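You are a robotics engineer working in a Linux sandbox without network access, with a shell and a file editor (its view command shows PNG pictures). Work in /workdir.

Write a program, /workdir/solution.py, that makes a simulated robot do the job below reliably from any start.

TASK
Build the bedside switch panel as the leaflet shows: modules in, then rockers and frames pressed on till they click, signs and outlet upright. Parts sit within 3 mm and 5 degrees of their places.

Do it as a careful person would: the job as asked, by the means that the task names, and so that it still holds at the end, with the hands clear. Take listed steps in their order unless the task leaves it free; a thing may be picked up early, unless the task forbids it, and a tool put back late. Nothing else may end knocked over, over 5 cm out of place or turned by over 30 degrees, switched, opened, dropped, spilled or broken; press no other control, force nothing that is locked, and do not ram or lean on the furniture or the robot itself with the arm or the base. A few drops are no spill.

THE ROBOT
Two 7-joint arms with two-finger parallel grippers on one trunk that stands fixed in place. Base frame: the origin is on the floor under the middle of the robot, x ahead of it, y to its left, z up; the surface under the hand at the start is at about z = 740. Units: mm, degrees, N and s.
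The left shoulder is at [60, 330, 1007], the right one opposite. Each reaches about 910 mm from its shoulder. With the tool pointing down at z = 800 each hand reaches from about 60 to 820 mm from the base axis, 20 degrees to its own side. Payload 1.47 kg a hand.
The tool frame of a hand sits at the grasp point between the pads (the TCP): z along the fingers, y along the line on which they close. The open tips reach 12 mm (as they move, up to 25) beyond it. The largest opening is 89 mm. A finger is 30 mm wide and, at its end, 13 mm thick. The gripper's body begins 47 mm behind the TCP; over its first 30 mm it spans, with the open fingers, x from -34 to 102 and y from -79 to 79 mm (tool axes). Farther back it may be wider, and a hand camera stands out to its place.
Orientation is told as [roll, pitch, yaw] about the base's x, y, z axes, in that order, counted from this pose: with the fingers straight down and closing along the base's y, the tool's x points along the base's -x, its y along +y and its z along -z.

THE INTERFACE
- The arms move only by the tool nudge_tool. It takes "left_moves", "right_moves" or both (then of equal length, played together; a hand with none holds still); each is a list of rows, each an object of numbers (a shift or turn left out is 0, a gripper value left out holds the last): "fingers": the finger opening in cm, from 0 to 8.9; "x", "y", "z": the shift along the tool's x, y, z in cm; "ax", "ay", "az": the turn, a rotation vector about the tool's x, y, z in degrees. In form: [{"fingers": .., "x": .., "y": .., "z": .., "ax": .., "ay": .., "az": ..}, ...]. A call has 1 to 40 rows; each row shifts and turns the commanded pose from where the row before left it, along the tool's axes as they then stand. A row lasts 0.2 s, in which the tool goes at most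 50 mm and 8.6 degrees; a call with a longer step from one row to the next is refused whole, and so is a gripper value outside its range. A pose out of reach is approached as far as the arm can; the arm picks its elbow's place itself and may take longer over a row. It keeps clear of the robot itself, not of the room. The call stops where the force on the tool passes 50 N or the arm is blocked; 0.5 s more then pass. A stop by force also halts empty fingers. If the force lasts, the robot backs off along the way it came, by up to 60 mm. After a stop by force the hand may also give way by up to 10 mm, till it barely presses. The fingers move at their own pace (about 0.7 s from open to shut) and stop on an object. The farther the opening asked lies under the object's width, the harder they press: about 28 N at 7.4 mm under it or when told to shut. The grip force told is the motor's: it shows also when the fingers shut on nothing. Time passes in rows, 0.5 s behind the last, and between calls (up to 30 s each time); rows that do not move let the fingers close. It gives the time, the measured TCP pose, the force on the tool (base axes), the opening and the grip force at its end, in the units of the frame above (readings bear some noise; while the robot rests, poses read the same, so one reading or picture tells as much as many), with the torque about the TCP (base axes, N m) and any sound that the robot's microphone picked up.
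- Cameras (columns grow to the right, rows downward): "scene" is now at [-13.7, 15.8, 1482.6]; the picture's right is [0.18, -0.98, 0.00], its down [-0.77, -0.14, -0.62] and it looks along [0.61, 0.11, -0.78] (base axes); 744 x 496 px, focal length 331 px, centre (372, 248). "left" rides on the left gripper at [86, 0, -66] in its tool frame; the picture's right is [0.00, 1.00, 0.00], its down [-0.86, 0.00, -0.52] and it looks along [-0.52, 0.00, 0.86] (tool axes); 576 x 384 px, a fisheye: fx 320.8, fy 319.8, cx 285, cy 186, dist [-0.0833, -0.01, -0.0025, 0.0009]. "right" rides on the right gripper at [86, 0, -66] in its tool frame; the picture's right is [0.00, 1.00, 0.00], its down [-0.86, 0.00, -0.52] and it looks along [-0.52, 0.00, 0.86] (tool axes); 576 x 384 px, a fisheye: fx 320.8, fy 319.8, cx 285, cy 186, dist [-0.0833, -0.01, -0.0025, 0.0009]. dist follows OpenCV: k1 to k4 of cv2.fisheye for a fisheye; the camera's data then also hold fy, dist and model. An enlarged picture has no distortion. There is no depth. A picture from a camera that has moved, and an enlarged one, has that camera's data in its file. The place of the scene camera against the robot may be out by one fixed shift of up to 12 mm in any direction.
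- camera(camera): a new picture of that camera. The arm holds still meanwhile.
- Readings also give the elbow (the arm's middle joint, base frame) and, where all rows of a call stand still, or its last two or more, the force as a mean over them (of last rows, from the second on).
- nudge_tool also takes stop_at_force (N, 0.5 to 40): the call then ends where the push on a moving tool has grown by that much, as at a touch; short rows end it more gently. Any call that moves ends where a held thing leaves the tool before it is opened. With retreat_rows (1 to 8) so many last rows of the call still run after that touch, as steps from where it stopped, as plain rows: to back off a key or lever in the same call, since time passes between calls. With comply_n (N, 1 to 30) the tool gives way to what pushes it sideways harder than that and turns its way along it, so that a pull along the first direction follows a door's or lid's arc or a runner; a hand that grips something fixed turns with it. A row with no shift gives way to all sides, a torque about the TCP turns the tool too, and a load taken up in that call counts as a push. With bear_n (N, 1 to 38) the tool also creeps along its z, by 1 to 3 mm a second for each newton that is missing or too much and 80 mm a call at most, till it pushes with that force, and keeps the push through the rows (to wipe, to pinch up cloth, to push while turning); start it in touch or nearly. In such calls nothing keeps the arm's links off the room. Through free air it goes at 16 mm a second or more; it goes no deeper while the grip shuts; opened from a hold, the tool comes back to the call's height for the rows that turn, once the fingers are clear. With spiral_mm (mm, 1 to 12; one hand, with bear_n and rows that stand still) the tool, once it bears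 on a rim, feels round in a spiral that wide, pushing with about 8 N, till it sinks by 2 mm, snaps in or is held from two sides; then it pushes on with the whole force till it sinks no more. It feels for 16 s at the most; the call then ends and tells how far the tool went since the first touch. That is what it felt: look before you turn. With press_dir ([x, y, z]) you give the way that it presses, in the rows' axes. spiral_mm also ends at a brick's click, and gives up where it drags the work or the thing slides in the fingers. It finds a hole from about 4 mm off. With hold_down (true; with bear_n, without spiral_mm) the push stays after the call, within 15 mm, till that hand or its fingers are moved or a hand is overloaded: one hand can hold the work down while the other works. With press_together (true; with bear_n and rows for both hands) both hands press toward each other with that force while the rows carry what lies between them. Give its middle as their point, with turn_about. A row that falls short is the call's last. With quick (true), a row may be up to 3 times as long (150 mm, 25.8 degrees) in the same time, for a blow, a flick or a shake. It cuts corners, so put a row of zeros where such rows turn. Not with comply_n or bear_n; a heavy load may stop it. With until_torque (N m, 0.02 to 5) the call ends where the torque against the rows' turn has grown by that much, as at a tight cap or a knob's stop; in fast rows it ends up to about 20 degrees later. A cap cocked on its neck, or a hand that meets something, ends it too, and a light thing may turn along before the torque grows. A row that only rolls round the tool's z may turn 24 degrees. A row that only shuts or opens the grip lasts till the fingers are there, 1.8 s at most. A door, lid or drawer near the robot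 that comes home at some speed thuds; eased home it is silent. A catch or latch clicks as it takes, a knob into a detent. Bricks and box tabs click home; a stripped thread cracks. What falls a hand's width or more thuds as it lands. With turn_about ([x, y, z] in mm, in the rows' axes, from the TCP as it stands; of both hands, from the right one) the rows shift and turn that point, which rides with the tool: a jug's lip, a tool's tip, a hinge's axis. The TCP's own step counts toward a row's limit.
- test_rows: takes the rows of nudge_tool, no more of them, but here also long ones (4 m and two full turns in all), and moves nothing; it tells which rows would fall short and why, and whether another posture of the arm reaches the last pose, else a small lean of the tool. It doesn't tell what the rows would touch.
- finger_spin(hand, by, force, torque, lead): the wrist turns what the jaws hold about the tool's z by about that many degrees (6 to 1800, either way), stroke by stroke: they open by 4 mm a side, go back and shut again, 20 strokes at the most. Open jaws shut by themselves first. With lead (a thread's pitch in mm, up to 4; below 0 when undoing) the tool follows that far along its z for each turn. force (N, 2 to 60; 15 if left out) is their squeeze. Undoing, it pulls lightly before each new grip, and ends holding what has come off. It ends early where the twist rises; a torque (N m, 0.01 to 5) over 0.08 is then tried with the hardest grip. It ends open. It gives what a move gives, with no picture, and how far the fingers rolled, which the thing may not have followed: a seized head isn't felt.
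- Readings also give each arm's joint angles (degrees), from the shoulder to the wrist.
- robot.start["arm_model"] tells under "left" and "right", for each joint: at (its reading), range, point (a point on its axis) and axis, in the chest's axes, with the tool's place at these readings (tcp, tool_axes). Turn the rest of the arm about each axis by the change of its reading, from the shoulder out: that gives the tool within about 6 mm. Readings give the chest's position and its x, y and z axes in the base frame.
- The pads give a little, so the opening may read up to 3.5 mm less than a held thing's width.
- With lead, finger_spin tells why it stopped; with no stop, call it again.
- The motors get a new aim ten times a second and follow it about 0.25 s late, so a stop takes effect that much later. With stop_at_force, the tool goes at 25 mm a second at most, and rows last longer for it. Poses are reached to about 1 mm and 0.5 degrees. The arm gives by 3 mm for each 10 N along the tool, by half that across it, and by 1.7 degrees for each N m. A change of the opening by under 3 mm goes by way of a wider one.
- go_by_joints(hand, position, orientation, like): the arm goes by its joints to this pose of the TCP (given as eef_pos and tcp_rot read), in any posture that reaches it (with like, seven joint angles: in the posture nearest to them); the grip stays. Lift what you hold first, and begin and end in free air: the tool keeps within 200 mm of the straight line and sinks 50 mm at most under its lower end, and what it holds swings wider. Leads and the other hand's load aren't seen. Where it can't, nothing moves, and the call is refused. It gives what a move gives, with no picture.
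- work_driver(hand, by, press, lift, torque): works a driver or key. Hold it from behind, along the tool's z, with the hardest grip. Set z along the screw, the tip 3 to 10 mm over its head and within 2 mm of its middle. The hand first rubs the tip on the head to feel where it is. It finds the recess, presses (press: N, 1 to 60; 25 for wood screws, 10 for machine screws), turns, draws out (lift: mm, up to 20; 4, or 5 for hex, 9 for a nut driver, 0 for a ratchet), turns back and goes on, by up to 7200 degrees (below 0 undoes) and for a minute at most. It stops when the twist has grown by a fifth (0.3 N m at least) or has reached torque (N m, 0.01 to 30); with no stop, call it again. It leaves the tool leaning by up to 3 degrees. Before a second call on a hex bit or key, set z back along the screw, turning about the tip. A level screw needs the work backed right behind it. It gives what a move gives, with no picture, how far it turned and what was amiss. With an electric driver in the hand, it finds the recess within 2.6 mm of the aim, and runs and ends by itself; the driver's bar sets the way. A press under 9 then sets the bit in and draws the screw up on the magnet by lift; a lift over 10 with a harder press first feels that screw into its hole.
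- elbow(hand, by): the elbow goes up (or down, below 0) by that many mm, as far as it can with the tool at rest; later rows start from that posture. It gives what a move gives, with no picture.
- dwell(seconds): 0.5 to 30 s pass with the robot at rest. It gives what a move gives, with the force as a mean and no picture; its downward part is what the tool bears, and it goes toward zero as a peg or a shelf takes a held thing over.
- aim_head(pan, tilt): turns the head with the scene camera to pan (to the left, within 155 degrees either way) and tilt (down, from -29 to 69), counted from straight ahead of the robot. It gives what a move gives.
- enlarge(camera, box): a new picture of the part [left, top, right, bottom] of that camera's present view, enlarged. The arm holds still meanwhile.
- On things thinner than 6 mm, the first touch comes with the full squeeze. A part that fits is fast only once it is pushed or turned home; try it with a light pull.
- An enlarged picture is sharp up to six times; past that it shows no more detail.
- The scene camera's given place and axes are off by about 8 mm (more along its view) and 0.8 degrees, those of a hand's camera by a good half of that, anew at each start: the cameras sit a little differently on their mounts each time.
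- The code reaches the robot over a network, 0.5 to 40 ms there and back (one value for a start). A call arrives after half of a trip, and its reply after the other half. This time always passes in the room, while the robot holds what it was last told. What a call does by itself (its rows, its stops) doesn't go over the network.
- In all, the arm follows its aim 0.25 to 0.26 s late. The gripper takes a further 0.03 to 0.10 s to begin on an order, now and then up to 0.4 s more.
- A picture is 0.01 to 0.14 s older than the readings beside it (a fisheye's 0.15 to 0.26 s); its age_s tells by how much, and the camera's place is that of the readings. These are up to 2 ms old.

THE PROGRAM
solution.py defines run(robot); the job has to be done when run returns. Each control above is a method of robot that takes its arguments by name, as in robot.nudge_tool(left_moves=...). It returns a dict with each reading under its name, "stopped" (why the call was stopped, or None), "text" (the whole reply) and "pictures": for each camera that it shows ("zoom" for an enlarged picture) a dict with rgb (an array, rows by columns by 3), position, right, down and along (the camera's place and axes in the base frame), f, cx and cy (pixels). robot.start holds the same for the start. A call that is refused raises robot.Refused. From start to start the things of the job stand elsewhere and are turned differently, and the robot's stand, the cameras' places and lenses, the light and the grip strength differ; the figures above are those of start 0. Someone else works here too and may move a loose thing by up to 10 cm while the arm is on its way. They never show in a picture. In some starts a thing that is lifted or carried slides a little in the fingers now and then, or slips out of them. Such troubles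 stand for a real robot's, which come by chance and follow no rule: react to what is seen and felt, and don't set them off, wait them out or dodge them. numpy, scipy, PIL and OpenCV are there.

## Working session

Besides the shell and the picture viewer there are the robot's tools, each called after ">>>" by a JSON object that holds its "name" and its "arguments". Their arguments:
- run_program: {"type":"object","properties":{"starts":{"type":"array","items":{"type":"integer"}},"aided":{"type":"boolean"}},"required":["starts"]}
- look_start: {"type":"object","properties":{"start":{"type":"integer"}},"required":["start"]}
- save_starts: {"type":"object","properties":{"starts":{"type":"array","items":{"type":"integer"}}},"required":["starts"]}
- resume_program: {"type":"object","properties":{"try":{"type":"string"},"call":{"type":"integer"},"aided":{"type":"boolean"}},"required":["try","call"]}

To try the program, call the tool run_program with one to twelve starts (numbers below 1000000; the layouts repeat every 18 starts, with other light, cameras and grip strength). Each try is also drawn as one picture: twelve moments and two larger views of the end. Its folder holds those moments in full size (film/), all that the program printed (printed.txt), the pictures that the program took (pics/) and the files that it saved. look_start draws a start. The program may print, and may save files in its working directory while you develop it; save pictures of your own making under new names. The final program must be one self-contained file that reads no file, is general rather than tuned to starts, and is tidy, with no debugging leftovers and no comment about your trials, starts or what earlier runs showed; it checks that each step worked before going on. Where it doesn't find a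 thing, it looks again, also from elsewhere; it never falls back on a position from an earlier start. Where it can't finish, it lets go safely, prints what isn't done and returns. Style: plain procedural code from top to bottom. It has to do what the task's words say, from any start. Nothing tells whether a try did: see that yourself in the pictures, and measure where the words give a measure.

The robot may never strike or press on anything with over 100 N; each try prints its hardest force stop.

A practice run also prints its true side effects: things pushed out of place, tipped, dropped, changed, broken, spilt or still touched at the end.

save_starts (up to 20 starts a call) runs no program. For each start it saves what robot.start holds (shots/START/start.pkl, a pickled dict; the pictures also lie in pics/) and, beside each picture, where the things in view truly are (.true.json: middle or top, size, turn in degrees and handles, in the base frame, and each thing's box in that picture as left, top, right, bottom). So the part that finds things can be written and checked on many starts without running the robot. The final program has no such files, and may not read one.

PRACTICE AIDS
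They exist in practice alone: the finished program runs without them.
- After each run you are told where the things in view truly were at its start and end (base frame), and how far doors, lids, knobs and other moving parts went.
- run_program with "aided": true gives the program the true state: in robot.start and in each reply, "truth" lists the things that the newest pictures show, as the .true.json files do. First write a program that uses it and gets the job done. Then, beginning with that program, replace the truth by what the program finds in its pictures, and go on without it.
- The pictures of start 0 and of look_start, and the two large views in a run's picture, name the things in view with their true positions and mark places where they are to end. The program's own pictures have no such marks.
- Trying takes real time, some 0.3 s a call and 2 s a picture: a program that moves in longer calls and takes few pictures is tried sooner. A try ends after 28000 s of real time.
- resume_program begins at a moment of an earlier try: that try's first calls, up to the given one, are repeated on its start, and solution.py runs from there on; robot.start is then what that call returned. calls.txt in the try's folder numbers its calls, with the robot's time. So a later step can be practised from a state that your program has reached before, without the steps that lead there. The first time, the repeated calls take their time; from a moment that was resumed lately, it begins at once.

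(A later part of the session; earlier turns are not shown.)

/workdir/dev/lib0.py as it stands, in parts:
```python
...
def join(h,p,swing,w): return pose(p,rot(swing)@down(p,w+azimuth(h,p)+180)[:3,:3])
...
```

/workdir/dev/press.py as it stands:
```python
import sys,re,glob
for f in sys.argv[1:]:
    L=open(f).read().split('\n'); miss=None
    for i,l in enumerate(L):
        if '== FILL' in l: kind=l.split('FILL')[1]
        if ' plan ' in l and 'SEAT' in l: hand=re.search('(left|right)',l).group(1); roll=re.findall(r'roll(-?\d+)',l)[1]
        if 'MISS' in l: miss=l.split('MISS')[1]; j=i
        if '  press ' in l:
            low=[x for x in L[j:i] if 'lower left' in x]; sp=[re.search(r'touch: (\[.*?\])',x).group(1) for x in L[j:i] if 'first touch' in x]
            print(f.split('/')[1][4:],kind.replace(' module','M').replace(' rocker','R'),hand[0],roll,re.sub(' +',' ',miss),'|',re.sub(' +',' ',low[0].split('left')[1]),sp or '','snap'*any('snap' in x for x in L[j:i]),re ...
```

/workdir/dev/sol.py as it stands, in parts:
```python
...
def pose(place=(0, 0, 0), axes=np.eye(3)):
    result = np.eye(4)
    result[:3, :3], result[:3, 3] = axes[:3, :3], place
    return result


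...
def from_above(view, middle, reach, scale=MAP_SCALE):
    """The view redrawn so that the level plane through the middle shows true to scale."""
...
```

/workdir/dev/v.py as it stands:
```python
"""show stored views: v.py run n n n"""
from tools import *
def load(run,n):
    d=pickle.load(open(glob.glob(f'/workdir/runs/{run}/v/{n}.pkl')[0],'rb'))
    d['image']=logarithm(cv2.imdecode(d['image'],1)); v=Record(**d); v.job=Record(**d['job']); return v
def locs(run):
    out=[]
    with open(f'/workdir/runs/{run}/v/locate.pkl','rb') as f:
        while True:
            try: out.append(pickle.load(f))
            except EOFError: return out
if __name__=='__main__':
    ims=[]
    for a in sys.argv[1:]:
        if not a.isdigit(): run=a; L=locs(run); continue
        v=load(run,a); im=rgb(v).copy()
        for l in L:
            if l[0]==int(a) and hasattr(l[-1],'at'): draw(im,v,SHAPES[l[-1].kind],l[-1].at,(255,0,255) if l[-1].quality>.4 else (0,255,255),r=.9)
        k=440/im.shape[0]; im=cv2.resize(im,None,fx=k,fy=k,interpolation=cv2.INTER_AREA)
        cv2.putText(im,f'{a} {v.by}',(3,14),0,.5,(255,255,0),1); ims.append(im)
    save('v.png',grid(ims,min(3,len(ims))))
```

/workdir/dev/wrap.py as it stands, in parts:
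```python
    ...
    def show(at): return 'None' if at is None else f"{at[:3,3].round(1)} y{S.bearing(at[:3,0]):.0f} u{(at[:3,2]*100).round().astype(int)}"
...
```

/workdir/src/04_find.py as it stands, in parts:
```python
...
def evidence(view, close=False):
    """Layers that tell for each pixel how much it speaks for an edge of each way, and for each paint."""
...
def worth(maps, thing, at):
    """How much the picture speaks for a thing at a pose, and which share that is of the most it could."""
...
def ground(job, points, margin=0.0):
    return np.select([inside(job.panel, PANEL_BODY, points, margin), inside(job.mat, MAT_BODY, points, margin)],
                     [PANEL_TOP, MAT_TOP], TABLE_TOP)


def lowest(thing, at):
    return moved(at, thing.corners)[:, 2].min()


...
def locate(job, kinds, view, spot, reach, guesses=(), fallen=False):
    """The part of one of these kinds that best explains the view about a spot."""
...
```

>>> {"name": "run_program", "arguments": {"starts": [0,2,11,14]}}

```text
start 0: the program ran to its end; ended at 1037 s after 824 calls; force stops 0; side effects: none; picture: runs/020_start0/film.png
truly, at the start (base frame, mm): wide switch module middle [550.0, 354.0, 767.0], turned 79.0 degrees; wide switch module middle [548.0, -15.0, 767.0], turned -90.0 degrees; wide switch module middle [685.0, 423.0, 763.0], turned 149.0 degrees; wide switch module middle [706.0, 84.0, 755.0], turned -178.0 degrees; narrow switch module middle [706.0, 346.0, 749.0], turned 37.0 degrees; narrow switch module middle [530.0, 120.0, 767.0], turned -90.0 degrees; narrow switch module middle [445.0, 557.0, 752.0], turned 100.0 degrees; outlet module middle [548.0, -93.0, 768.0], turned -90.0 degrees; wide rocker middle [668.0, -156.0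, 754.0], turned -98.0 degrees; wide rocker middle [628.0, 280.0, 754.0], turned -90.0 degrees; wide rocker middle [660.0, -102.0, 754.0], turned -109.0 degrees; wide rocker middle [642.0, 216.0, 754.0], turned -135.0 degrees; narrow rocker middle [620.0, 397.0, 754.0], turned 164.0 degrees; narrow rocker middle [618.0, 144.0, 754.0], turned -124.0 degrees; narrow rocker middle [543.0, 72.0, 754.0], turned 127.0 degrees; cover frame middle [425.0, 425.0, 756.0], turned -90.0 degrees
truly, at the end (base frame, mm): wide switch module middle [430.0, 258.0, 773.0], turned 90.0 degrees; wide switch module middle [430.0, 170.0, 773.0], turned -90.0 degrees; wide switch module middle [430.0, 288.0, 773.0], turned 90.0 degrees; wide switch module middle [430.0, 200.0, 773.0], turned 90.0 degrees; narrow switch module middle [430.0, 96.0, 773.0], turned 90.0 degrees; narrow switch module middle [430.0, 75.0, 773.0], turned -90.0 degrees; narrow switch module middle [430.0, 116.0, 773.0], turned -90.0 degrees; outlet module middle [430.0, 6.0, 774.0], turned -90.0 degrees; wide rocker middle [430.0, 288.0, 790.0], turned -90.0 degrees; wide rocker middle [430.0, 258.0, 790.0], turned -90.0 degrees; wide rocker middle [430.0, 200.0, 790.0], turned -90.0 degrees; wide rocker middle [430.0, 170.0, 790.0], turned -90.0 degrees; narrow rocker middle [430.0, 116.0, 790.0], turned -90.0 degrees; narrow rocker middle [430.0, 96.0, 790.0], turned -90.0 degrees; narrow rocker middle [430.0, 75.0, 790.0], turned -90.0 degrees; cover frame middle [430.0, 185.0, 784.0], turned -90.0 degrees
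The panel is built.
real 1299 cpu 124; bear6; bear6; bear14; press failed blue rocker; bear6; bear6

start 2: the program ran to its end; ended at 916 s after 739 calls; force stops 0; side effects: none; picture: runs/020_start2/film.png
truly, at the start (base frame, mm): wide switch module middle [591.0, 131.0, 757.0], turned 173.0 degrees; wide switch module middle [430.0, -196.0, 767.0], turned 77.0 degrees; wide switch module middle [398.0, 239.0, 767.0], turned -103.0 degrees; wide switch module middle [561.0, -54.0, 767.0], turned 131.0 degrees; narrow switch module middle [344.0, 357.0, 753.0], turned -76.0 degrees; narrow switch module middle [476.0, -71.0, 767.0], turned -173.0 degrees; narrow switch module middle [418.0, 92.0, 767.0], turned 178.0 degrees; outlet module middle [590.0, -385.0, 764.0], turned 23.0 degrees; wide rocker middle [434.0, -144.0, 754.0], turned -80.0 degrees; wide rocker middle [477.0, 141.0, 754.0], turned -49.0 degrees; wide rocker middle [524.0, -161.0, 754.0], turned 73.0 degrees; wide rocker middle [495.0, 22.0, 754.0], turned 151.0 degrees; narrow rocker middle [561.0, 297.0, 754.0], turned -16.0 degrees; narrow rocker middle [514.0, -355.0, 754.0], turned 43.0 degrees; narrow rocker middle [447.0, -284.0, 754.0], turned 41.0 degrees; cover frame middle [284.0, 222.0, 756.0], turned 179.0 degrees
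truly, at the end (base frame, mm): wide switch module middle [332.0, 53.0, 773.0], turned 89.0 degrees; wide switch module middle [330.0, -36.0, 773.0], turned -91.0 degrees; wide switch module middle [332.0, 83.0, 773.0], turned -91.0 degrees; wide switch module middle [330.0, -6.0, 773.0], turned 89.0 degrees; narrow switch module middle [329.0, -90.0, 773.0], turned 89.0 degrees; narrow switch module middle [328.0, -110.0, 773.0], turned -91.0 degrees; narrow switch module middle [328.0, -130.0, 773.0], turned 89.0 degrees; outlet module middle [327.0, -198.0, 774.0], turned -91.0 degrees; wide rocker middle [332.0, 83.0, 790.0], turned -91.0 degrees; wide rocker middle [332.0, 53.0, 790.0], turned -91.0 degrees; wide rocker middle [330.0, -6.0, 790.0], turned -91.0 degrees; wide rocker middle [330.0, -36.0, 790.0], turned -91.0 degrees; narrow rocker middle [329.0, -90.0, 790.0], turned -91.0 degrees; narrow rocker middle [328.0, -110.0, 790.0], turned -91.0 degrees; narrow rocker middle [328.0, -130.0, 790.0], turned -91.0 degrees; cover frame middle [330.0, -21.0, 784.0], turned 89.0 degrees
The panel is built.
real 1220 cpu 121; refused right [ 284.8 -157.6  864. ] y37 u[ 46  35 -82]; rig

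start 11: the program ran to its end; ended at 336 s after 269 calls; force stops 0; side effects: none; picture: runs/020_start11/film.png
truly, at the start (base frame, mm): wide switch module middle [606.0, 134.0, 767.0], turned 157.0 degrees; wide switch module middle [758.0, 14.0, 755.0], turned -159.0 degrees; wide switch module middle [581.0, 348.0, 767.0], turned 99.0 degrees; wide switch module middle [663.0, 270.0, 767.0], turned 137.0 degrees; narrow switch module middle [648.0, 372.0, 767.0], turned -179.0 degrees; narrow switch module middle [583.0, 56.0, 767.0], turned 140.0 degrees; narrow switch module middle [738.0, 466.0, 762.0], turned 115.0 degrees; outlet module middle [594.0, -33.0, 768.0], turned 145.0 degrees; wide rocker middle [727.0, 78.0, 752.0], turned 18.0 degrees; wide rocker middle [589.0, 251.0, 754.0], turned 131.0 degrees; wide rocker middle [735.0, -186.0, 750.0], turned -85.0 degrees; wide rocker middle [708.0, 152.0, 754.0], turned -5.0 degrees; narrow rocker middle [731.0, 342.0, 749.0], turned -7.0 degrees; narrow rocker middle [713.0, -108.0, 754.0], turned 92.0 degrees; narrow rocker middle [675.0, 34.0, 754.0], turned 171.0 degrees; cover frame middle [500.0, 462.0, 756.0], turned -36.0 degrees
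truly, at the end (base frame, mm): wide switch module middle [481.0, 199.0, 773.0], turned 90.0 degrees; wide switch module middle [758.0, 14.0, 755.0], turned -159.0 degrees; wide switch module middle [480.0, 289.0, 773.0], turned 90.0 degrees; wide switch module middle [480.0, 258.0, 773.0], turned 90.0 degrees; narrow switch module middle [648.0, 372.0, 767.0], turned -179.0 degrees; narrow switch module middle [583.0, 56.0, 767.0], turned 140.0 degrees; narrow switch module middle [738.0, 466.0, 762.0], turned 115.0 degrees; outlet module middle [594.0, -33.0, 768.0], turned 144.0 degrees; wide rocker middle [727.0, 78.0, 752.0], turned 17.0 degrees; wide rocker middle [589.0, 251.0, 754.0], turned 131.0 degrees; wide rocker middle [735.0, -186.0, 750.0], turned -85.0 degrees; wide rocker middle [708.0, 152.0, 754.0], turned -5.0 degrees; narrow rocker middle [731.0, 342.0, 749.0], turned -7.0 degrees; narrow rocker middle [713.0, -108.0, 754.0], turned 92.0 degrees; narrow rocker middle [675.0, 34.0, 754.0], turned 171.0 degrees; cover frame middle [500.0, 462.0, 756.0], turned -36.0 degrees
Not done: wide module, outlet, narrow module, narrow module, narrow module, red rocker, green rocker, blue rocker, orange rocker, yellow rocker, yellow rocker, purple rocker, frame, frame, frame, frame.
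real 456 cpu 77; take failed wide module; take failed wide module; bear6; kin

start 14: the program ran to its end; ended at 307 s after 251 calls; force stops 0; side effects: none; picture: runs/020_start14/film.png
truly, at the start (base frame, mm): wide switch module middle [507.0, 259.0, 767.0], turned -120.0 degrees; wide switch module middle [613.0, -152.0, 755.0], turned -4.0 degrees; wide switch module middle [602.0, 321.0, 757.0], turned 38.0 degrees; wide switch module middle [448.0, -48.0, 767.0], turned -90.0 degrees; narrow switch module middle [408.0, 332.0, 767.0], turned -147.0 degrees; narrow switch module middle [517.0, 92.0, 767.0], turned 160.0 degrees; narrow switch module middle [423.0, 49.0, 767.0], turned 165.0 degrees; outlet module middle [444.0, -152.0, 768.0], turned 160.0 degrees; wide rocker middle [528.0, -168.0, 754.0], turned 16.0 degrees; wide rocker middle [560.0, 194.0, 754.0], turned -64.0 degrees; wide rocker middle [432.0, -339.0, 754.0], turned 42.0 degrees; wide rocker middle [239.0, 175.0, 744.0], turned -174.0 degrees; narrow rocker middle [368.0, 435.0, 752.0], turned 69.0 degrees; narrow rocker middle [420.0, -240.0, 754.0], turned -176.0 degrees; narrow rocker middle [591.0, 59.0, 744.0], turned -179.0 degrees; cover frame middle [325.0, 325.0, 756.0], turned -90.0 degrees
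truly, at the end (base frame, mm): wide switch module middle [330.0, 158.0, 773.0], turned -90.0 degrees; wide switch module middle [613.0, -152.0, 755.0], turned -4.0 degrees; wide switch module middle [330.0, 188.0, 773.0], turned 90.0 degrees; wide switch module middle [330.0, 99.0, 773.0], turned -90.0 degrees; narrow switch module middle [408.0, 332.0, 767.0], turned -147.0 degrees; narrow switch module middle [517.0, 92.0, 767.0], turned 160.0 degrees; narrow switch module middle [423.0, 49.0, 767.0], turned 165.0 degrees; outlet module middle [444.0, -152.0, 768.0], turned 160.0 degrees; wide rocker middle [528.0, -168.0, 754.0], turned 16.0 degrees; wide rocker middle [560.0, 194.0, 754.0], turned -64.0 degrees; wide rocker middle [432.0, -339.0, 754.0], turned 42.0 degrees; wide rocker middle [239.0, 175.0, 744.0], turned -174.0 degrees; narrow rocker middle [368.0, 435.0, 752.0], turned 70.0 degrees; narrow rocker middle [420.0, -240.0, 754.0], turned -176.0 degrees; narrow rocker middle [591.0, 59.0, 744.0], turned -179.0 degrees; cover frame middle [325.0, 325.0, 756.0], turned -90.0 degrees
Not done: wide module, outlet, narrow module, narrow module, narrow module, red rocker, green rocker, blue rocker, orange rocker, yellow rocker, yellow rocker, purple rocker, frame, frame, frame, frame.
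real 426 cpu 67; refused left [284.2 138.9 867.8] y-40 u[ 44 -37 -82]; left h
```

```bash
cd /workdir; for s in 0 2 11 14; do echo "[$s]"; cat runs/020_start$s/notes.txt; done; grep -A60 "FILL wide module -29.3" runs/020_start11/log.txt | head -34| cut -c1-170;  grep -A60 "FILL wide module -29.3" runs/020_start14/log.txt | head -30 | cut -c1-170
```

```text
[0]
bear6; bear6; bear14; press failed blue rocker; bear6; bear6; spiral; bear6; held v 93 [0.5 2.2 0.1] r[-0.7 10.6 -1.5]; line_up refused frame
[2]
refused right [ 284.8 -157.6  864. ] y37 u[ 46  35 -82]; right hand out of reach, approached as far as the arm can: row 5 (row 5: the arm would mee; bear6; spiral; bear6; spiral; bear14; press failed outlet; bear6; take failed narrow module; doubt narrow module v 38; doubt narrow module v 39; gone narrow module v 39; refused left [462.   80.3 855.9] y8 u[ 45 -43 -78]; refused left [523.  -64.9 855.9] y-40 u[ 60 -51 -62]; bear6; stock v 53 missing []
[11]
take failed wide module; take failed wide module; bear6; kind wide module is narrow module; stock v 28 missing []; stock v 29 missing []; stock v 30 missing []; stock v 31 missing []; stock v 32 missing []; stock v 33 missing []; stock v 34 missing []; stock v 35 missing []; stock v 36 missing []; stock v 37 missing []; stock v 38 missing []; stock v 39 missing []; stock v 40 missing []; stock v 41 missing []; stock v 42 missing []; stock v 43 missing []; stock v 44 missing []; stock v 45 missing []
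[14]
refused left [284.2 138.9 867.8] y-40 u[ 44 -37 -82]; left hand out of reach, approached as far as the arm can: row 6 (row 6: the arm would meet; bear6; spiral; bear6; kind wide module is narrow module; stock v 27 missing []; stock v 28 missing []; stock v 29 missing []; stock v 30 missing []; stock v 31 missing []; stock v 32 missing []; stock v 33 missing []; stock v 34 missing []; stock v 35 missing []; stock v 36 missing []; stock v 37 missing []; stock v 38 missing []; stock v 39 missing []; stock v 40 missing []; stock v 41 missing []; stock v 42 missing []; stock v 43 missing []; stock v 44 missing []
 226.7 c171 == FILL wide module -29.3
 226.7 c171  plan wide module right w48/58  roll-4 tilt28 -> roll0 tilt25 [ 556.4 -130.9  764.5] y-69 u[93 37  0] 0.7s
 240.3 c181   locate v 27 purple rocker 1 reach 10 -> purple rocker [673.7  29.6 750.1] y170 u[  0   0 100] q0.73 a0.98 0.5s
 240.3 c181   locate v 27 red rocker 1 reach 10 -> red rocker [723.8  72.9 747.5] y17 u[40  4 92] q0.71 a0.94 0.8s
 240.3 c181   locate v 27 wide module 2 reach 14 -> narrow module [739.1   2.4 754. ] y-128 u[93 35 -6] q0.82 a0.95 1.6s
 240.3 c181  examine True narrow module [739.1   2.4 754. ] y-128 u[93 35 -6] moved [-3.2 -3.9  0.4]
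 240.3 c181 NOTE kind wide module is narrow module
 249.6 c195 head view 28
 249.6 c195 stock 16 missing [] 1s
 249.6 c195 NOTE stock v 28 missing []
 256.1 c199 stock 16 missing [] 1s
 256.1 c199 NOTE stock v 29 missing []
 261.5 c203 stock 16 missing [] 1s
 261.5 c203 NOTE stock v 30 missing []
 265.7 c206 stock 16 missing [] 1s
 265.7 c206 NOTE stock v 31 missing []
 270.9 c210 stock 16 missing [] 1s
 270.9 c210 NOTE stock v 32 missing []
 274.9 c213 stock 16 missing [] 1s
 274.9 c213 NOTE stock v 33 missing []
 279.1 c217 stock 16 missing [] 1s
 279.1 c217 NOTE stock v 34 missing []
 282.2 c220 stock 16 missing [] 1s
 282.2 c220 NOTE stock v 35 missing []
 286.1 c223 stock 16 missing [] 1s
 286.1 c223 NOTE stock v 36 missing []
 286.1 c223 == END wide module False real 387 cpu 65
 286.1 c223 == FILL wide module -29.3
 293.5 c237 head view 37
 293.5 c237 stock 16 missing [] 1s
 293.5 c237 NOTE stock v 37 missing []
 300.5 c241 stock 16 missing [] 1s
 300.5 c241 NOTE stock v 38 missing []
 305.8 c245 stock 16 missing [] 1s
 194.3 c153 == FILL wide module -29.3
 194.3 c153  plan wide module left w48/58  roll38 tilt28 -> roll0 tilt24 [484.1 -20.8 764.5] y-56 u[ 77 -64   0] 1.0s
 201.4 c158   locate v 26 wide module 2 reach 14 -> narrow module [ 596.1 -150.3  753.8] y68 u[100  -7   4] q0.74 a0.98 1.4s
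 201.4 c158  examine True narrow module [ 596.1 -150.3  753.8] y68 u[100  -7   4] moved [-3.5  0.9  0.3]
 201.4 c158 NOTE kind wide module is narrow module
 209.8 c172 head view 27
 209.8 c172 stock 16 missing [] 1s
 209.8 c172 NOTE stock v 27 missing []
 218.6 c176 stock 16 missing [] 1s
 218.6 c176 NOTE stock v 28 missing []
 222.2 c179 stock 16 missing [] 1s
 222.2 c179 NOTE stock v 29 missing []
 225.6 c182 stock 16 missing [] 1s
 225.6 c182 NOTE stock v 30 missing []
 229.4 c185 stock 16 missing [] 1s
 229.4 c185 NOTE stock v 31 missing []
 232.8 c188 stock 16 missing [] 1s
 232.8 c188 NOTE stock v 32 missing []
 237.4 c192 stock 16 missing [] 1s
 237.4 c192 NOTE stock v 33 missing []
 249.0 c200 stock 16 missing [] 1s
 249.0 c200 NOTE stock v 34 missing []
 253.1 c203 stock 16 missing [] 1s
 253.1 c203 NOTE stock v 35 missing []
 253.1 c203 == END wide module False real 354 cpu 55
 253.1 c203 == FILL wide module -29.3
 259.0 c216 head view 36
 259.0 c216 stock 16 missing [] 1s
 259.0 c216 NOTE stock v 36 missing []
 266.9 c220 stock 16 missing [] 1s
```

```bash
cd /workdir/dev; python3 v.py 020_start11 27 020_start14 26 020_start2 38 39 020_start0 93; grep -B3 -A32 "take failed narrow" ../runs/020_start2/log.txt | cut -c1-170;  grep -B6 -A9 "take failed" ../runs/020_start11/log.txt | cut -c1-170
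```

```text
 333.6 c240  plan narrow module right w48/60  roll-52 tilt-1 -> roll50 tilt0 SEAT 0.2s
 339.7 c243    lower left -0.1 xy [-0.8 -0.6]
 342.6 c246  take False off [ 0.  -0.4 39.3] op 60.2
 342.6 c246 NOTE take failed narrow module
 342.6 c246  plan narrow module right w48/60  roll-52 tilt-1 -> roll50 tilt0 SEAT 0.2s
 345.5 c250   locate v 38 narrow module 1 reach 14 -> narrow module [401.7  93.6 753.5] y-2 u[42  0 91] q0.21 a0.33 0.9s
 345.5 c250   locate v 38 narrow module 1 reach 14 -> narrow module [412.5  96.1 783.4] y-0 u[-32   1 -95] q0.18 a0.29 1.2s
 345.5 c250   locate v 38 narrow module 1 reach 80 -> narrow module [447.4   7.6 760.5] y77 u[-100    9    0] q0.25 a0.60 2.1s
 345.5 c250 NOTE doubt narrow module v 38
 354.0 c253   locate v 39 narrow module 1 reach 14 -> narrow module [427.2  89.2 750.1] y9 u[ -1   0 100] q-0.47 a0.29 0.7s
 354.0 c253   locate v 39 narrow module 1 reach 14 -> narrow module [410.1 103.1 774.2] y94 u[100   8   0] q-0.27 a0.35 0.9s
 354.0 c253   locate v 39 narrow module 1 reach 80 -> narrow module [471.1 138.4 783.8] y-49 u[-22  21 -95] q0.14 a0.49 2.1s
 354.0 c253 NOTE doubt narrow module v 39
 354.0 c253  examine False narrow module [417.2  92.5 751.8] y-2 u[  2   0 100] moved [0. 0. 0.]
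 354.0 c253 NOTE gone narrow module v 39
 354.0 c253  plan narrow module right w48/60  roll-25 tilt0 -> roll50 tilt0 SEAT 0.3s
 361.5 c256   locate v 40 orange rocker 1 reach 10 -> orange rocker [495.   22.3 750.2] y151 u[  0  -1 100] q0.81 a0.99 0.5s
 361.5 c256   locate v 40 narrow module 1 reach 14 -> narrow module [476.4 -70.2 751.4] y7 u[  2   0 100] q0.68 a0.89 0.7s
 361.5 c256  examine True narrow module [476.4 -70.2 751.4] y7 u[  2   0 100] moved [ 0.1 -0.6  1. ]
 361.5 c256  plan narrow module right w48/60  roll-25 tilt-1 -> roll50 tilt0 SEAT 0.2s
 366.1 c259    lower left -0.7 xy [-0.1 -0.3]
 367.0 c260  take True off [-0.  -0.2 -0.4] op 49.0
 371.2 c264   held v 41 [ 0.5  0.4 -2.4] r[ 0.1  1.5 -0.8] q0.70 in tool [-1.1  0.1 48.6]
 371.2 c264   seat [ 0.  -0.6 -0.3] r[0. 0. 0.] a0.97 MISS [ 1.   0.9 58.2] r[-0.2  1.6 -0.7]
 373.8 c266    lower left 0.2 xy [ 0.8 -0.6]
 375.6 c269   held v 42 [-0.4  0.7  0.6] r[0.2 0.1 0.1] q0.67 in tool [-0.7  0.8 48.2]
 375.6 c269   seat [ 0.2  0.3 -0.3] r[ 0.   0.  -0.1] a0.97 MISS [-0.4  0.3 24.3] r[ 0.3  0.2 -0. ]
 379.9 c275   held v 43 [ 0.5 -1.   0.1] r[ 0.3 -0.2  0.3] q0.66 in tool [-1.   0.8 48. ]
 379.9 c275   seat [ 0.  -0.1 -0.2] r[ 0.  0. -0.] a0.98 MISS [ 0.6 -0.4 24.3] r[ 0.6 -0.   0.3]
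 384.3 c281   held v 44 [ 0.2 -0.2 -0.6] r[ 0.2 -0.   0.2] q0.67 in tool [-1.1  0.6 48.6]
 384.3 c281   seat [-0.2 -0.1 -0.4] r[0. 0. 0.] a0.97 MISS [ 0.7  0.3 23.9] r[ 0.2 -0.   0.5]
 387.9 c282     nudge_tool ['stopped in row 11 (right hand): TOUCH'] F [-0.6, -0.2, 1.4] op 49.0
 387.9 c282    lower left 2.8 xy [0.1 0.1]
 387.9 c282   press True [ 0.2 -0.  -0.1] r[ 0.2 -0.   0.1]
 391.8 c287   seat [ 0.1  0.1 -0.1] r[0.  0.  0.1] a0.97 
 391.8 c287   sits True [-0.1  0.3  0.5] r[ 0.2 -0.5 -0.4] a0.96
  94.0 c58   locate v 10 narrow module 1 reach 10 -> narrow module [648.8 371.7 751.7] y0 u[ -1  -1 100] q0.82 a1.00 0.6s
  94.0 c58   locate v 10 wide module 2 reach 14 -> wide module [583.1 348.7 752.8] y99 u[ -2  -1 100] q0.75 a0.97 1.1s
  94.0 c58  examine True wide module [583.1 348.7 752.8] y99 u[ -2  -1 100] moved [0.9 1.4 2.5]
  94.0 c58  plan wide module left w29/39  roll7 tilt0 -> roll0 tilt-1 [587.  343.3 750. ] y91 u[  0   0 100] 0.6s
 100.0 c61    lower left -0.3 xy [0.4 0.1]
 103.2 c64  take False off [ 0.2  0.1 40.5] op 39.4
 103.2 c64 NOTE take failed wide module
 103.2 c64  plan wide module left w29/39  roll7 tilt0 -> roll0 tilt-1 [587.  343.3 750. ] y91 u[  0   0 100] 0.8s
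 107.1 c68   locate v 11 wide module 2 reach 14 -> wide module [581.6 346.5 751.9] y98 u[  0  -2 100] q0.73 a0.97 1.2s
 107.1 c68  examine True wide module [581.6 346.5 751.9] y98 u[  0  -2 100] moved [-1.5 -2.2 -0.9]
 107.1 c68  plan wide module left w29/39  roll6 tilt0 -> roll0 tilt-0 [587.  343.3 750. ] y91 u[  0   0 100] 0.7s
 112.3 c71    lower left 0.3 xy [0.5 0.4]
 115.2 c74  take False off [ 0.7  1.  40. ] op 39.2
 115.2 c74 NOTE take failed wide module
 115.2 c74  plan wide module left w29/39  roll6 tilt14 -> roll0 tilt14 [587.  343.3 750. ] y91 u[  0   0 100] 1.0s
 119.4 c78   locate v 12 wide module 2 reach 14 -> wide module [581.2 343.4 752.2] y98 u[ -3   8 100] q0.77 a0.96 1.4s
 119.4 c78  examine True wide module [581.2 343.4 752.2] y98 u[ -3   8 100] moved [-0.3 -3.1  0.2]
 119.4 c78  plan wide module left w29/39  roll7 tilt14 -> roll0 tilt13 [587.  343.3 750. ] y91 u[  0   0 100] 0.9s
 125.5 c81    lower left -0.3 xy [ 0.3 -0.2]
 127.0 c82  take True off [ 0.3 -0.1 -0.2] op 30.0
 132.1 c85    lower left -0.2 xy [-0.1 -0.2]
 133.5 c86     nudge_tool ['stopped in row 4 (left hand): TOUCH'] F [0.1, -0.4, 0.4] op 30.0
 133.5 c86    lower left 8.8 xy [ 0.2 -0.4]
```

View /workdir/pics/v.png

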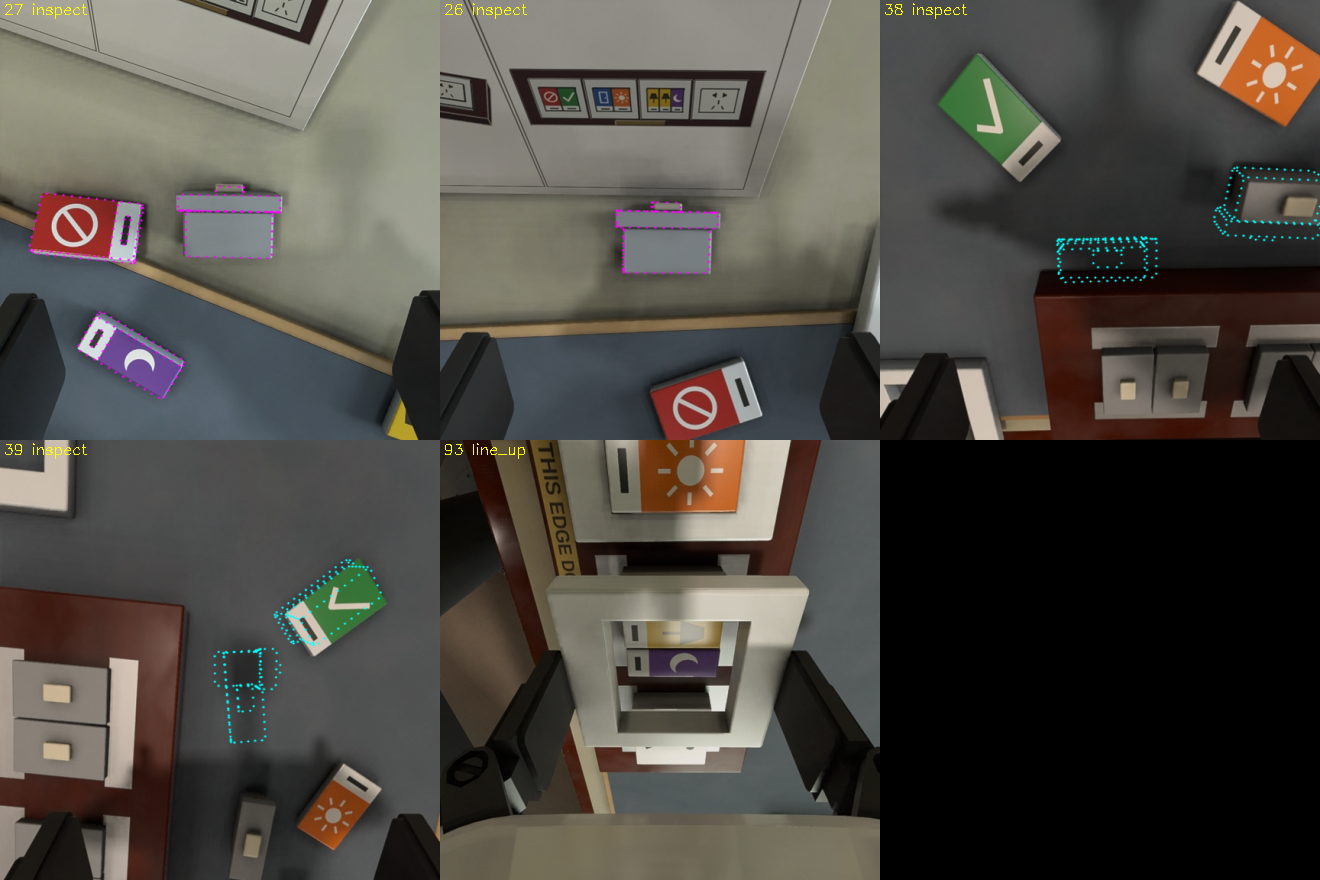

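```bash
cd /workdir/dev; sed -n 58,84p ../runs/020_start11/calls.txt | cut -c1-150; grep bearings ../runs/020_start*/log.txt | cut -c60-400; cat > t22.py <<'E'
from v import *
for run,n in (('020_start11',27),('020_start14',26)):
    v=load(run,n); l=[l for l in locs(run) if l[0]==n][-1]; v.screens=l[6]; v.white=l[7]
    for kind in l[1]:
        r=locate(v.job,[kind],v,l[2],l[3],l[4],l[5]); print(kind,show(r.at),r.worth,r.quality,r.agreement,lowest(SHAPES[kind],r.at))
        th=SHAPES[kind]; at=fit(th,r.at,[v],(1.2,.8,.8),(8,8,8,10,10,10),pose(th.middle)); print('   free',show(at),lowest(th,at))
E
python3 t22.py
```

```text
58 94.0 s enlarge
59 98.0 s nudge_tool
60 98.7 s go_by_joints
61 100.0 s nudge_tool
62 101.1 s nudge_tool
63 102.0 s nudge_tool
64 103.2 s nudge_tool
65 105.2 s nudge_tool
66 106.1 s go_by_joints
67 107.1 s dwell
68 107.1 s enlarge
69 110.2 s nudge_tool
70 111.0 s go_by_joints
71 112.3 s nudge_tool
72 113.2 s nudge_tool
73 114.1 s nudge_tool
74 115.2 s nudge_tool
75 117.3 s nudge_tool
76 118.4 s go_by_joints
77 119.4 s dwell
78 119.4 s enlarge
79 123.3 s nudge_tool
80 124.0 s go_by_joints
81 125.5 s nudge_tool
82 127.0 s nudge_tool
83 128.1 s nudge_tool
84 128.9 s go_by_joints
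139.5 778. ] y-90 u[  0   0 100] mat [ -0.   82.6 -28. ] r[0. 0. 0.] {'left': '[-4.   4.6 -3. ] r[-0.1 -0.2 -0.1]', 'right': '[ 0.5  0.9 -1.3] r[-0.2  0.2  0.1]', 'scene': '[  2.7  13.1 -14.2] r[0.9 0.8 0.5]'} {'left': array([0. , 0. , 0.6]), 'right': array([-0.5,  0.2,  1.3])}
 140.  778. ] y-90 u[  0   0 100] mat [ -0.   82.3 -28. ] r[-0. -0.  0.] {'left': '[-4.3 -5.4  5.5] r[ 0.  -0.1 -0. ]', 'right': '[-1.7  2.4  4.3] r[-0.3 -0.   0.1]', 'scene': '[-12.4   9.5 -10.7] r[-0.3  0.4  0.2]'} {'left': array([ 0. ,  0. , -1.4]), 'right': array([-0. ,  0.3,  0.5])}
  40.1 778. ] y-90 u[  0   0 100] mat [  0.3  82.6 -28. ] r[ 0. -0.  0.] {'left': '[-2.2 -0.2 -0.6] r[-0.1 -0.2 -0.1]', 'right': '[-4.6 -1.7 -2.2] r[-0.  -0.2 -0. ]', 'scene': '[-12.7   4.6  11.6] r[ 0.5 -0.5 -0.3]'} {'left': array([ 0. ,  0. , -0.1]), 'right': array([0.7, 0.4, 1.5])}
-60.2 778. ] y-90 u[  0   0 100] mat [  0.9  82.  -28. ] r[-0.   0.   0.1] {'left': '[0.  1.8 4.9] r[-0.3 -0.2 -0.1]', 'right': '[-3.7 -0.3 -3.8] r[-0. -0.  0.]', 'scene': '[ -6.    6.6 -12. ] r[0.9 0.1 0.1]'} {'left': array([ 0. ,  0. , -0.4]), 'right': array([-0.7, -0.1,  1.6])}
wide module [740.5   3.3 752.5] yaw 26.4 up [0.94 0.35 0.05] 203.15134153041498 0.7522238409655068 0.9581505820547627 738.9613335065021
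   free [740.5   3.3 752.2] yaw 30.0 up [0.94 0.35 0.06] 738.7387193337494
narrow module [739.1   2.4 754. ] yaw -127.8 up [ 0.93  0.35 -0.06] 251.7909846327971 0.8171887399280141 0.9491676660464803 742.0693838318964
   free [739.1   2.5 754.8] yaw -146.7 up [ 0.93  0.35 -0.06] 743.3015112389467
wide module [ 596.  -151.5  752.8] yaw -12.8 up [ 1.   -0.06  0.02] 181.6028133563784 0.859721844949823 1.0 738.718413117915
   free [ 596.  -151.4  751.3] yaw 41.1 up [ 1.   -0.06  0.02] 736.7787504608538
narrow module [ 596.1 -150.3  753.8] yaw 67.8 up [ 1.   -0.07  0.04] 207.5751017661605 0.7384170810421042 0.978510560047281 742.2257321205128
   free [ 595.9 -150.1  755.9] yaw 76.2 up [ 1.   -0.06  0.02] 744.0951180870571
```

```bash
cd /workdir/dev; cat > t23.py <<'E'
from v import *
for run in sys.argv[1:]:
    out={}
    for l in locs(run):
        r=l[-1]
        if not hasattr(r,'at') or r.agreement<.9 or r.at[2,2]<.995 or l[3]>15: continue
        v=load(run,l[0]); v.screens=l[6]; th=SHAPES[r.kind]
        at=fit(th,r.at,[v],(1.2,.8,.8),(8,8,8,1,1,10),pose(th.middle))
        lev=ground(v.job,r.at[:3,3])
        if abs(at[2,3]-lev)<6: out.setdefault((v.hand,th.family),[]).append(at[2,3]-lev)
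    print(run,{h:round(float(b[2,3]),1) for h,b in v.job.bias.items()},' '.join(f"{k[0][0]}{k[1][:3]} {np.mean(x):.1f}±{np.std(x):.1f}({len(x)})" for k,x in sorted(out.items())))
E
python3 t23.py 019_start3 019_start16 020_start0 020_start2 020_start11 020_start14
```

```text
019_start3 {'left': -0.4, 'right': -0.9} lfra -0.8±0.4(4) lmod 0.7±0.4(9) lroc -0.4±0.6(9) rfra -1.3±0.2(2) rout -1.1±0.0(1) rroc -0.2±1.4(2)
019_start16 {'left': 0.7, 'right': 1.7} lfra -1.2±0.2(3) lmod 1.3±0.0(1) lroc -0.1±0.4(7) rfra -1.6±0.8(2) rmod 0.2±0.2(2) rout -1.3±0.0(1) rroc -0.8±1.2(8)
020_start0 {'left': 0.6, 'right': 1.3} lfra -0.8±0.1(5) lmod 1.4±0.4(7) lout -0.1±0.0(1) lroc -0.2±0.7(10) rfra -1.5±0.0(1) rroc -1.5±0.3(4)
020_start2 {'left': -0.4, 'right': 1.6} lfra -1.3±0.2(3) lmod 0.6±0.4(4) lroc -1.1±0.6(6) rfra -1.3±0.1(2) rmod 1.1±0.5(5) rroc -0.1±1.5(8)
020_start11 {'left': -1.4, 'right': 0.5} lmod 1.8±1.1(7) lroc -2.2±0.0(1) rroc -1.0±0.0(1)
020_start14 {'left': -0.1, 'right': 1.5} lfra 0.1±0.0(1) lmod 0.9±0.0(1) lroc -0.8±0.0(1)
```

```bash
cd /workdir/dev; cat > t24.py <<'E'
from v import *
rows=[]
for run in sys.argv[1:]:
    for l in locs(run):
        r=l[-1]
        if not hasattr(r,'at') or 'rocker' not in r.kind or r.agreement<.82 or l[3]>15 or r.at[2,2]<.5: continue
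        v=load(run,l[0]); v.screens=l[6]; v.white=l[7]
        maps=evidence(from_above(v,l[2],100),True)
        W={k:worth(maps,s,r.at)[1] for k,s in SHAPES.items() if s.family=='rocker' and np.allclose(s.hull,SHAPES[r.kind].hull)}
        own=W.pop(r.kind); k=max(W,key=W.get); rows.append((round(own-W[k],2),round(own,2),r.kind[:3],k[:3],run[4:],l[0]))
rows.sort(); print(len(rows)); print(*[' '.join(map(str,r)) for r in rows[:14]],sep='\n'); print(np.percentile([r[0] for r in rows],[25,50,75]))
E
python3 t24.py 019_start3 019_start16 020_start0 020_start2 020_start11 020_start14
```

```text
59
0.29 0.74 blu red start0 64
0.3 0.79 blu red start0 55
0.3 0.79 pur yel start0 26
0.3 0.79 yel pur start2 30
0.3 0.82 pur yel start3 28
0.31 0.71 blu red start3 23
0.31 0.78 yel pur start0 10
0.32 0.66 blu red start2 67
0.32 0.83 yel pur start16 24
0.32 0.87 yel pur start16 20
0.33 0.82 gre red start11 13
0.33 0.82 pur yel start2 84
0.34 0.74 pur yel start16 38
0.34 0.82 yel pur start0 49
[0.34 0.36 0.43]
```

```bash
cd /workdir; grep -B12 -A3 "press failed" runs/020_start0/log.txt runs/020_start2/log.txt -h | cut -c1-200 | grep -v "held v"; python3 dev/press.py runs/020_start*/log.txt | cut -c1-200 | grep -E "M|outlet"
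```

```text
 640.1 c509  plan blue rocker right w50/62  roll50 tilt-1 -> roll35 tilt0 SEAT 0.1s
 646.4 c512    lower left 0.8 xy [0.5 1. ]
 648.0 c513  take True off [0.6 1.1 0.7] op 50.1
 652.2 c518   seat [ 0.5  0.2 -0.6] r[0.  0.  0.1] a0.95 MISS [ 1.5  0.6 30.2] r[ 0.1 -1.  -0. ]
 654.9 c520    lower left 1.0 xy [-0.2 -0.6]
 656.8 c523   seat [ 0.1  0.1 -0.8] r[0. 0. 0.] a0.87 MISS [ 0.2 -0.1  6. ] r[-0.1  0.3  0.1]
 659.2 c524    lower left 4.2 xy [-0.   0.4]
 660.3 c525 NOTE bear6
 661.4 c526 NOTE bear14
 661.4 c526   press False [-2.3  1.   1.6] r[0.1 0.7 0.1]
 661.4 c526 NOTE press failed blue rocker
 664.2 c530   seat [-0.  -0.1 -0.8] r[ 0.  0. -0.] a0.88 MISS [-0.3  0.7  5.9] r[-0.4  0.3  0.1]
--
 282.9 c208   seat [-0.   0.9 -0.6] r[ 0.  0. -0.] a0.96 MISS [ 0.6 -0.6 67.2] r[ 0.5 -2.1 -0.5]
 285.3 c210    lower left -0.5 xy [ 0.2 -0.3]
 287.8 c214   seat [-0.   0.1 -1. ] r[0. 0. 0.] a0.77 MISS [ 0.4  0.3 24. ] r[-0.  -0.1 -0.1]
 291.1 c215     nudge_tool ['stopped in row 11 (right hand): TOUCH'] F [-0.3, 0.6, -0.1] op 49.8
 291.1 c215    lower left 4.9 xy [-0.3 -0.7]
 292.2 c216 NOTE bear6
 308.9 c217     nudge_tool ['the right tool went since the first touch: [-1.8, -2.7, 0.1]'] F [-2.3, 7.0, 6.3] op 49.8
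 308.9 c217 NOTE spiral
 310.0 c218 NOTE bear14
 310.0 c218   press False [ 3.2 -1.8  2.4] r[ 0.6 -0.1 -2.2]
 310.0 c218 NOTE press failed outlet
 313.8 c222   seat [ 4.1 -3.3 -0.6] r[ 0.   0.  -1.1] a0.80 MISS [ 2.   0.1 27.6] r[-0.2 -0.1 -0.7]
start0  wideM -148.7 l 96  [-0.1 -0.5 24.1] r[-0.1 0.1 0.1] |  3.3 xy [0.1 1. ]    True [-0.4 -0.5 0.8]
start0  wideM -118.3 l 102  [ 0.4 0.2 24.5] r[ 0.5 -0.1 0.4] |  3.4 xy [0.6 0.2]    True [-0.2 0.8 0.4]
start0  wideM -59.7 l -71  [ 0.2 -0.1 24.4] r[ 0.3 0.1 -0.2] |  3.0 xy [ 0.1 -0. ]    True [ 0.2 -0. 0. ]
start0  wideM -29.3 l -66  [ 0.1 0.1 24.4] r[ 0. -0.2 0.4] |  3.1 xy [ 0.7 -0.1]    True [0.2 0.8 0.2]
start0  outlet 133.5 l -49  [ 0.3 0.2 24.4] r[-0.3 -0.2 0.4] |  3.8 xy [ 0.4 -0.7]    True [ 0.7 -0.2 0.8]
start0  narrowM 44.5 l -58  [-0.2 -0. 23.9] r[0.1 0.2 0.2] |  3.1 xy [ 0.6 -0.6]    True [0.5 0.5 0.7]
start0  narrowM 24.2 l -61  [-0.5 0.1 24.1] r[-0.4 -0.1 0.2] |  22.0 xy [0.4 0.6]    True [-1.2 -0. -0.9]
start0  narrowM 64.8 l -55  [ 0.1 0.3 24. ] r[ 0. -0.1 0.2] |  3.1 xy [0.3 0. ]    True [0.2 0.6 0.6]
start11  wideM -148.7 l 95  [-0.1 0.2 24.2] r[0.3 0.3 0.4] |  23.6 xy [ 0.8 -0.8]    True [0. 0.1 0.1]
start11  wideM -118.3 l -80  [-0.1 0.4 24.6] r[-0.2 0.1 0.1] |  4.0 xy [ 0.3 -0.1]    True [0.1 0.4 0.8]
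start11  wideM -59.7 l -73  [ 0.2 0.4 24.4] r[ 0.1 -0.2 0. ] |  3.4 xy [0.5 0.3]    True [-0.1 0.8 0.4]
start14  wideM -148.7 l 118  [-0.3 -0. 24. ] r[ 0. -0.1 0. ] |  3.2 xy [1.1 0. ]    True [-0. 0.5 0.8]
start14  wideM -118.3 l 123  [ 0. 0.2 24.9] r[ 0.1 -0.2 0.4] |  25.5 xy [ 0.3 -0.8] ['[-2.2, 1.0, -21.1]']   True [-1.3 0.2 1.2]
start14  wideM -59.7 l 131  [-1.1 -0.4 24.6] r[-0.3 0.3 0.1] |  24.2 xy [-0.4 -0. ]    True [-0.8 0.1 1.3]
start2  wideM -148.7 l 132  [ 0.4 -0.2 24. ] r[-0.1 0.1 0.3] |  23.9 xy [1. 0.4] ['[-1.3, 0.5, -20.7]']   True [-0.1 0.1 0.5]
start2  wideM -118.3 r 35  [ 0.4 0.1 24.3] r[-0. -0. -0.] |  3.6 xy [0. 0.2]    True [-0.6 0.3 1.1]
start2  wideM -59.7 r 39  [-0.1 -0.5 24.6] r[-0.2 -0.1 -0.4] |  3.6 xy [0.6 0.2]    True [-0.3 0. 0.9]
start2  wideM -29.3 r 42  [-0.4 0.1 24.1] r[-0.6 0.4 -0.8] |  3.1 xy [0.4 0.2]    True [-0.3 0.3 0.4]
start2  outlet 133.5 r -117  [ 0.4 0.3 24. ] r[-0. -0.1 -0.1] |  4.9 xy [-0.3 -0.7] ['[-1.8, -2.7, 0.1]']   False [ 3.2 -1.8 2.4]
start2  outlet 133.5 r -117  [-0.2 0.2 23.9] r[ 0.1 -0.1 -0.2] |  4.4 xy [-0.2 0.4]    True [-0.1 -0.1 2.1]
start2  narrowM 44.5 r 50  [ 0.7 0.3 23.9] r[ 0.2 -0. 0.5] |  2.8 xy [0.1 0.1]    True [ 0.2 -0. -0.1]
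start2  narrowM 24.2 l -34  [ 0.9 0.4 23.9] r[ 0. -0.7 -0.1] |  8.6 xy [ 1.3 -1. ]    True [ 0.1 -0.4 -0. ]
start2  narrowM 64.8 l -31  [-0. 0.5 24.1] r[ 0.1 -0.1 -0.1] |  2.6 xy [ 0.6 -0.5]    True [-0.1 0.5 0.2]
```

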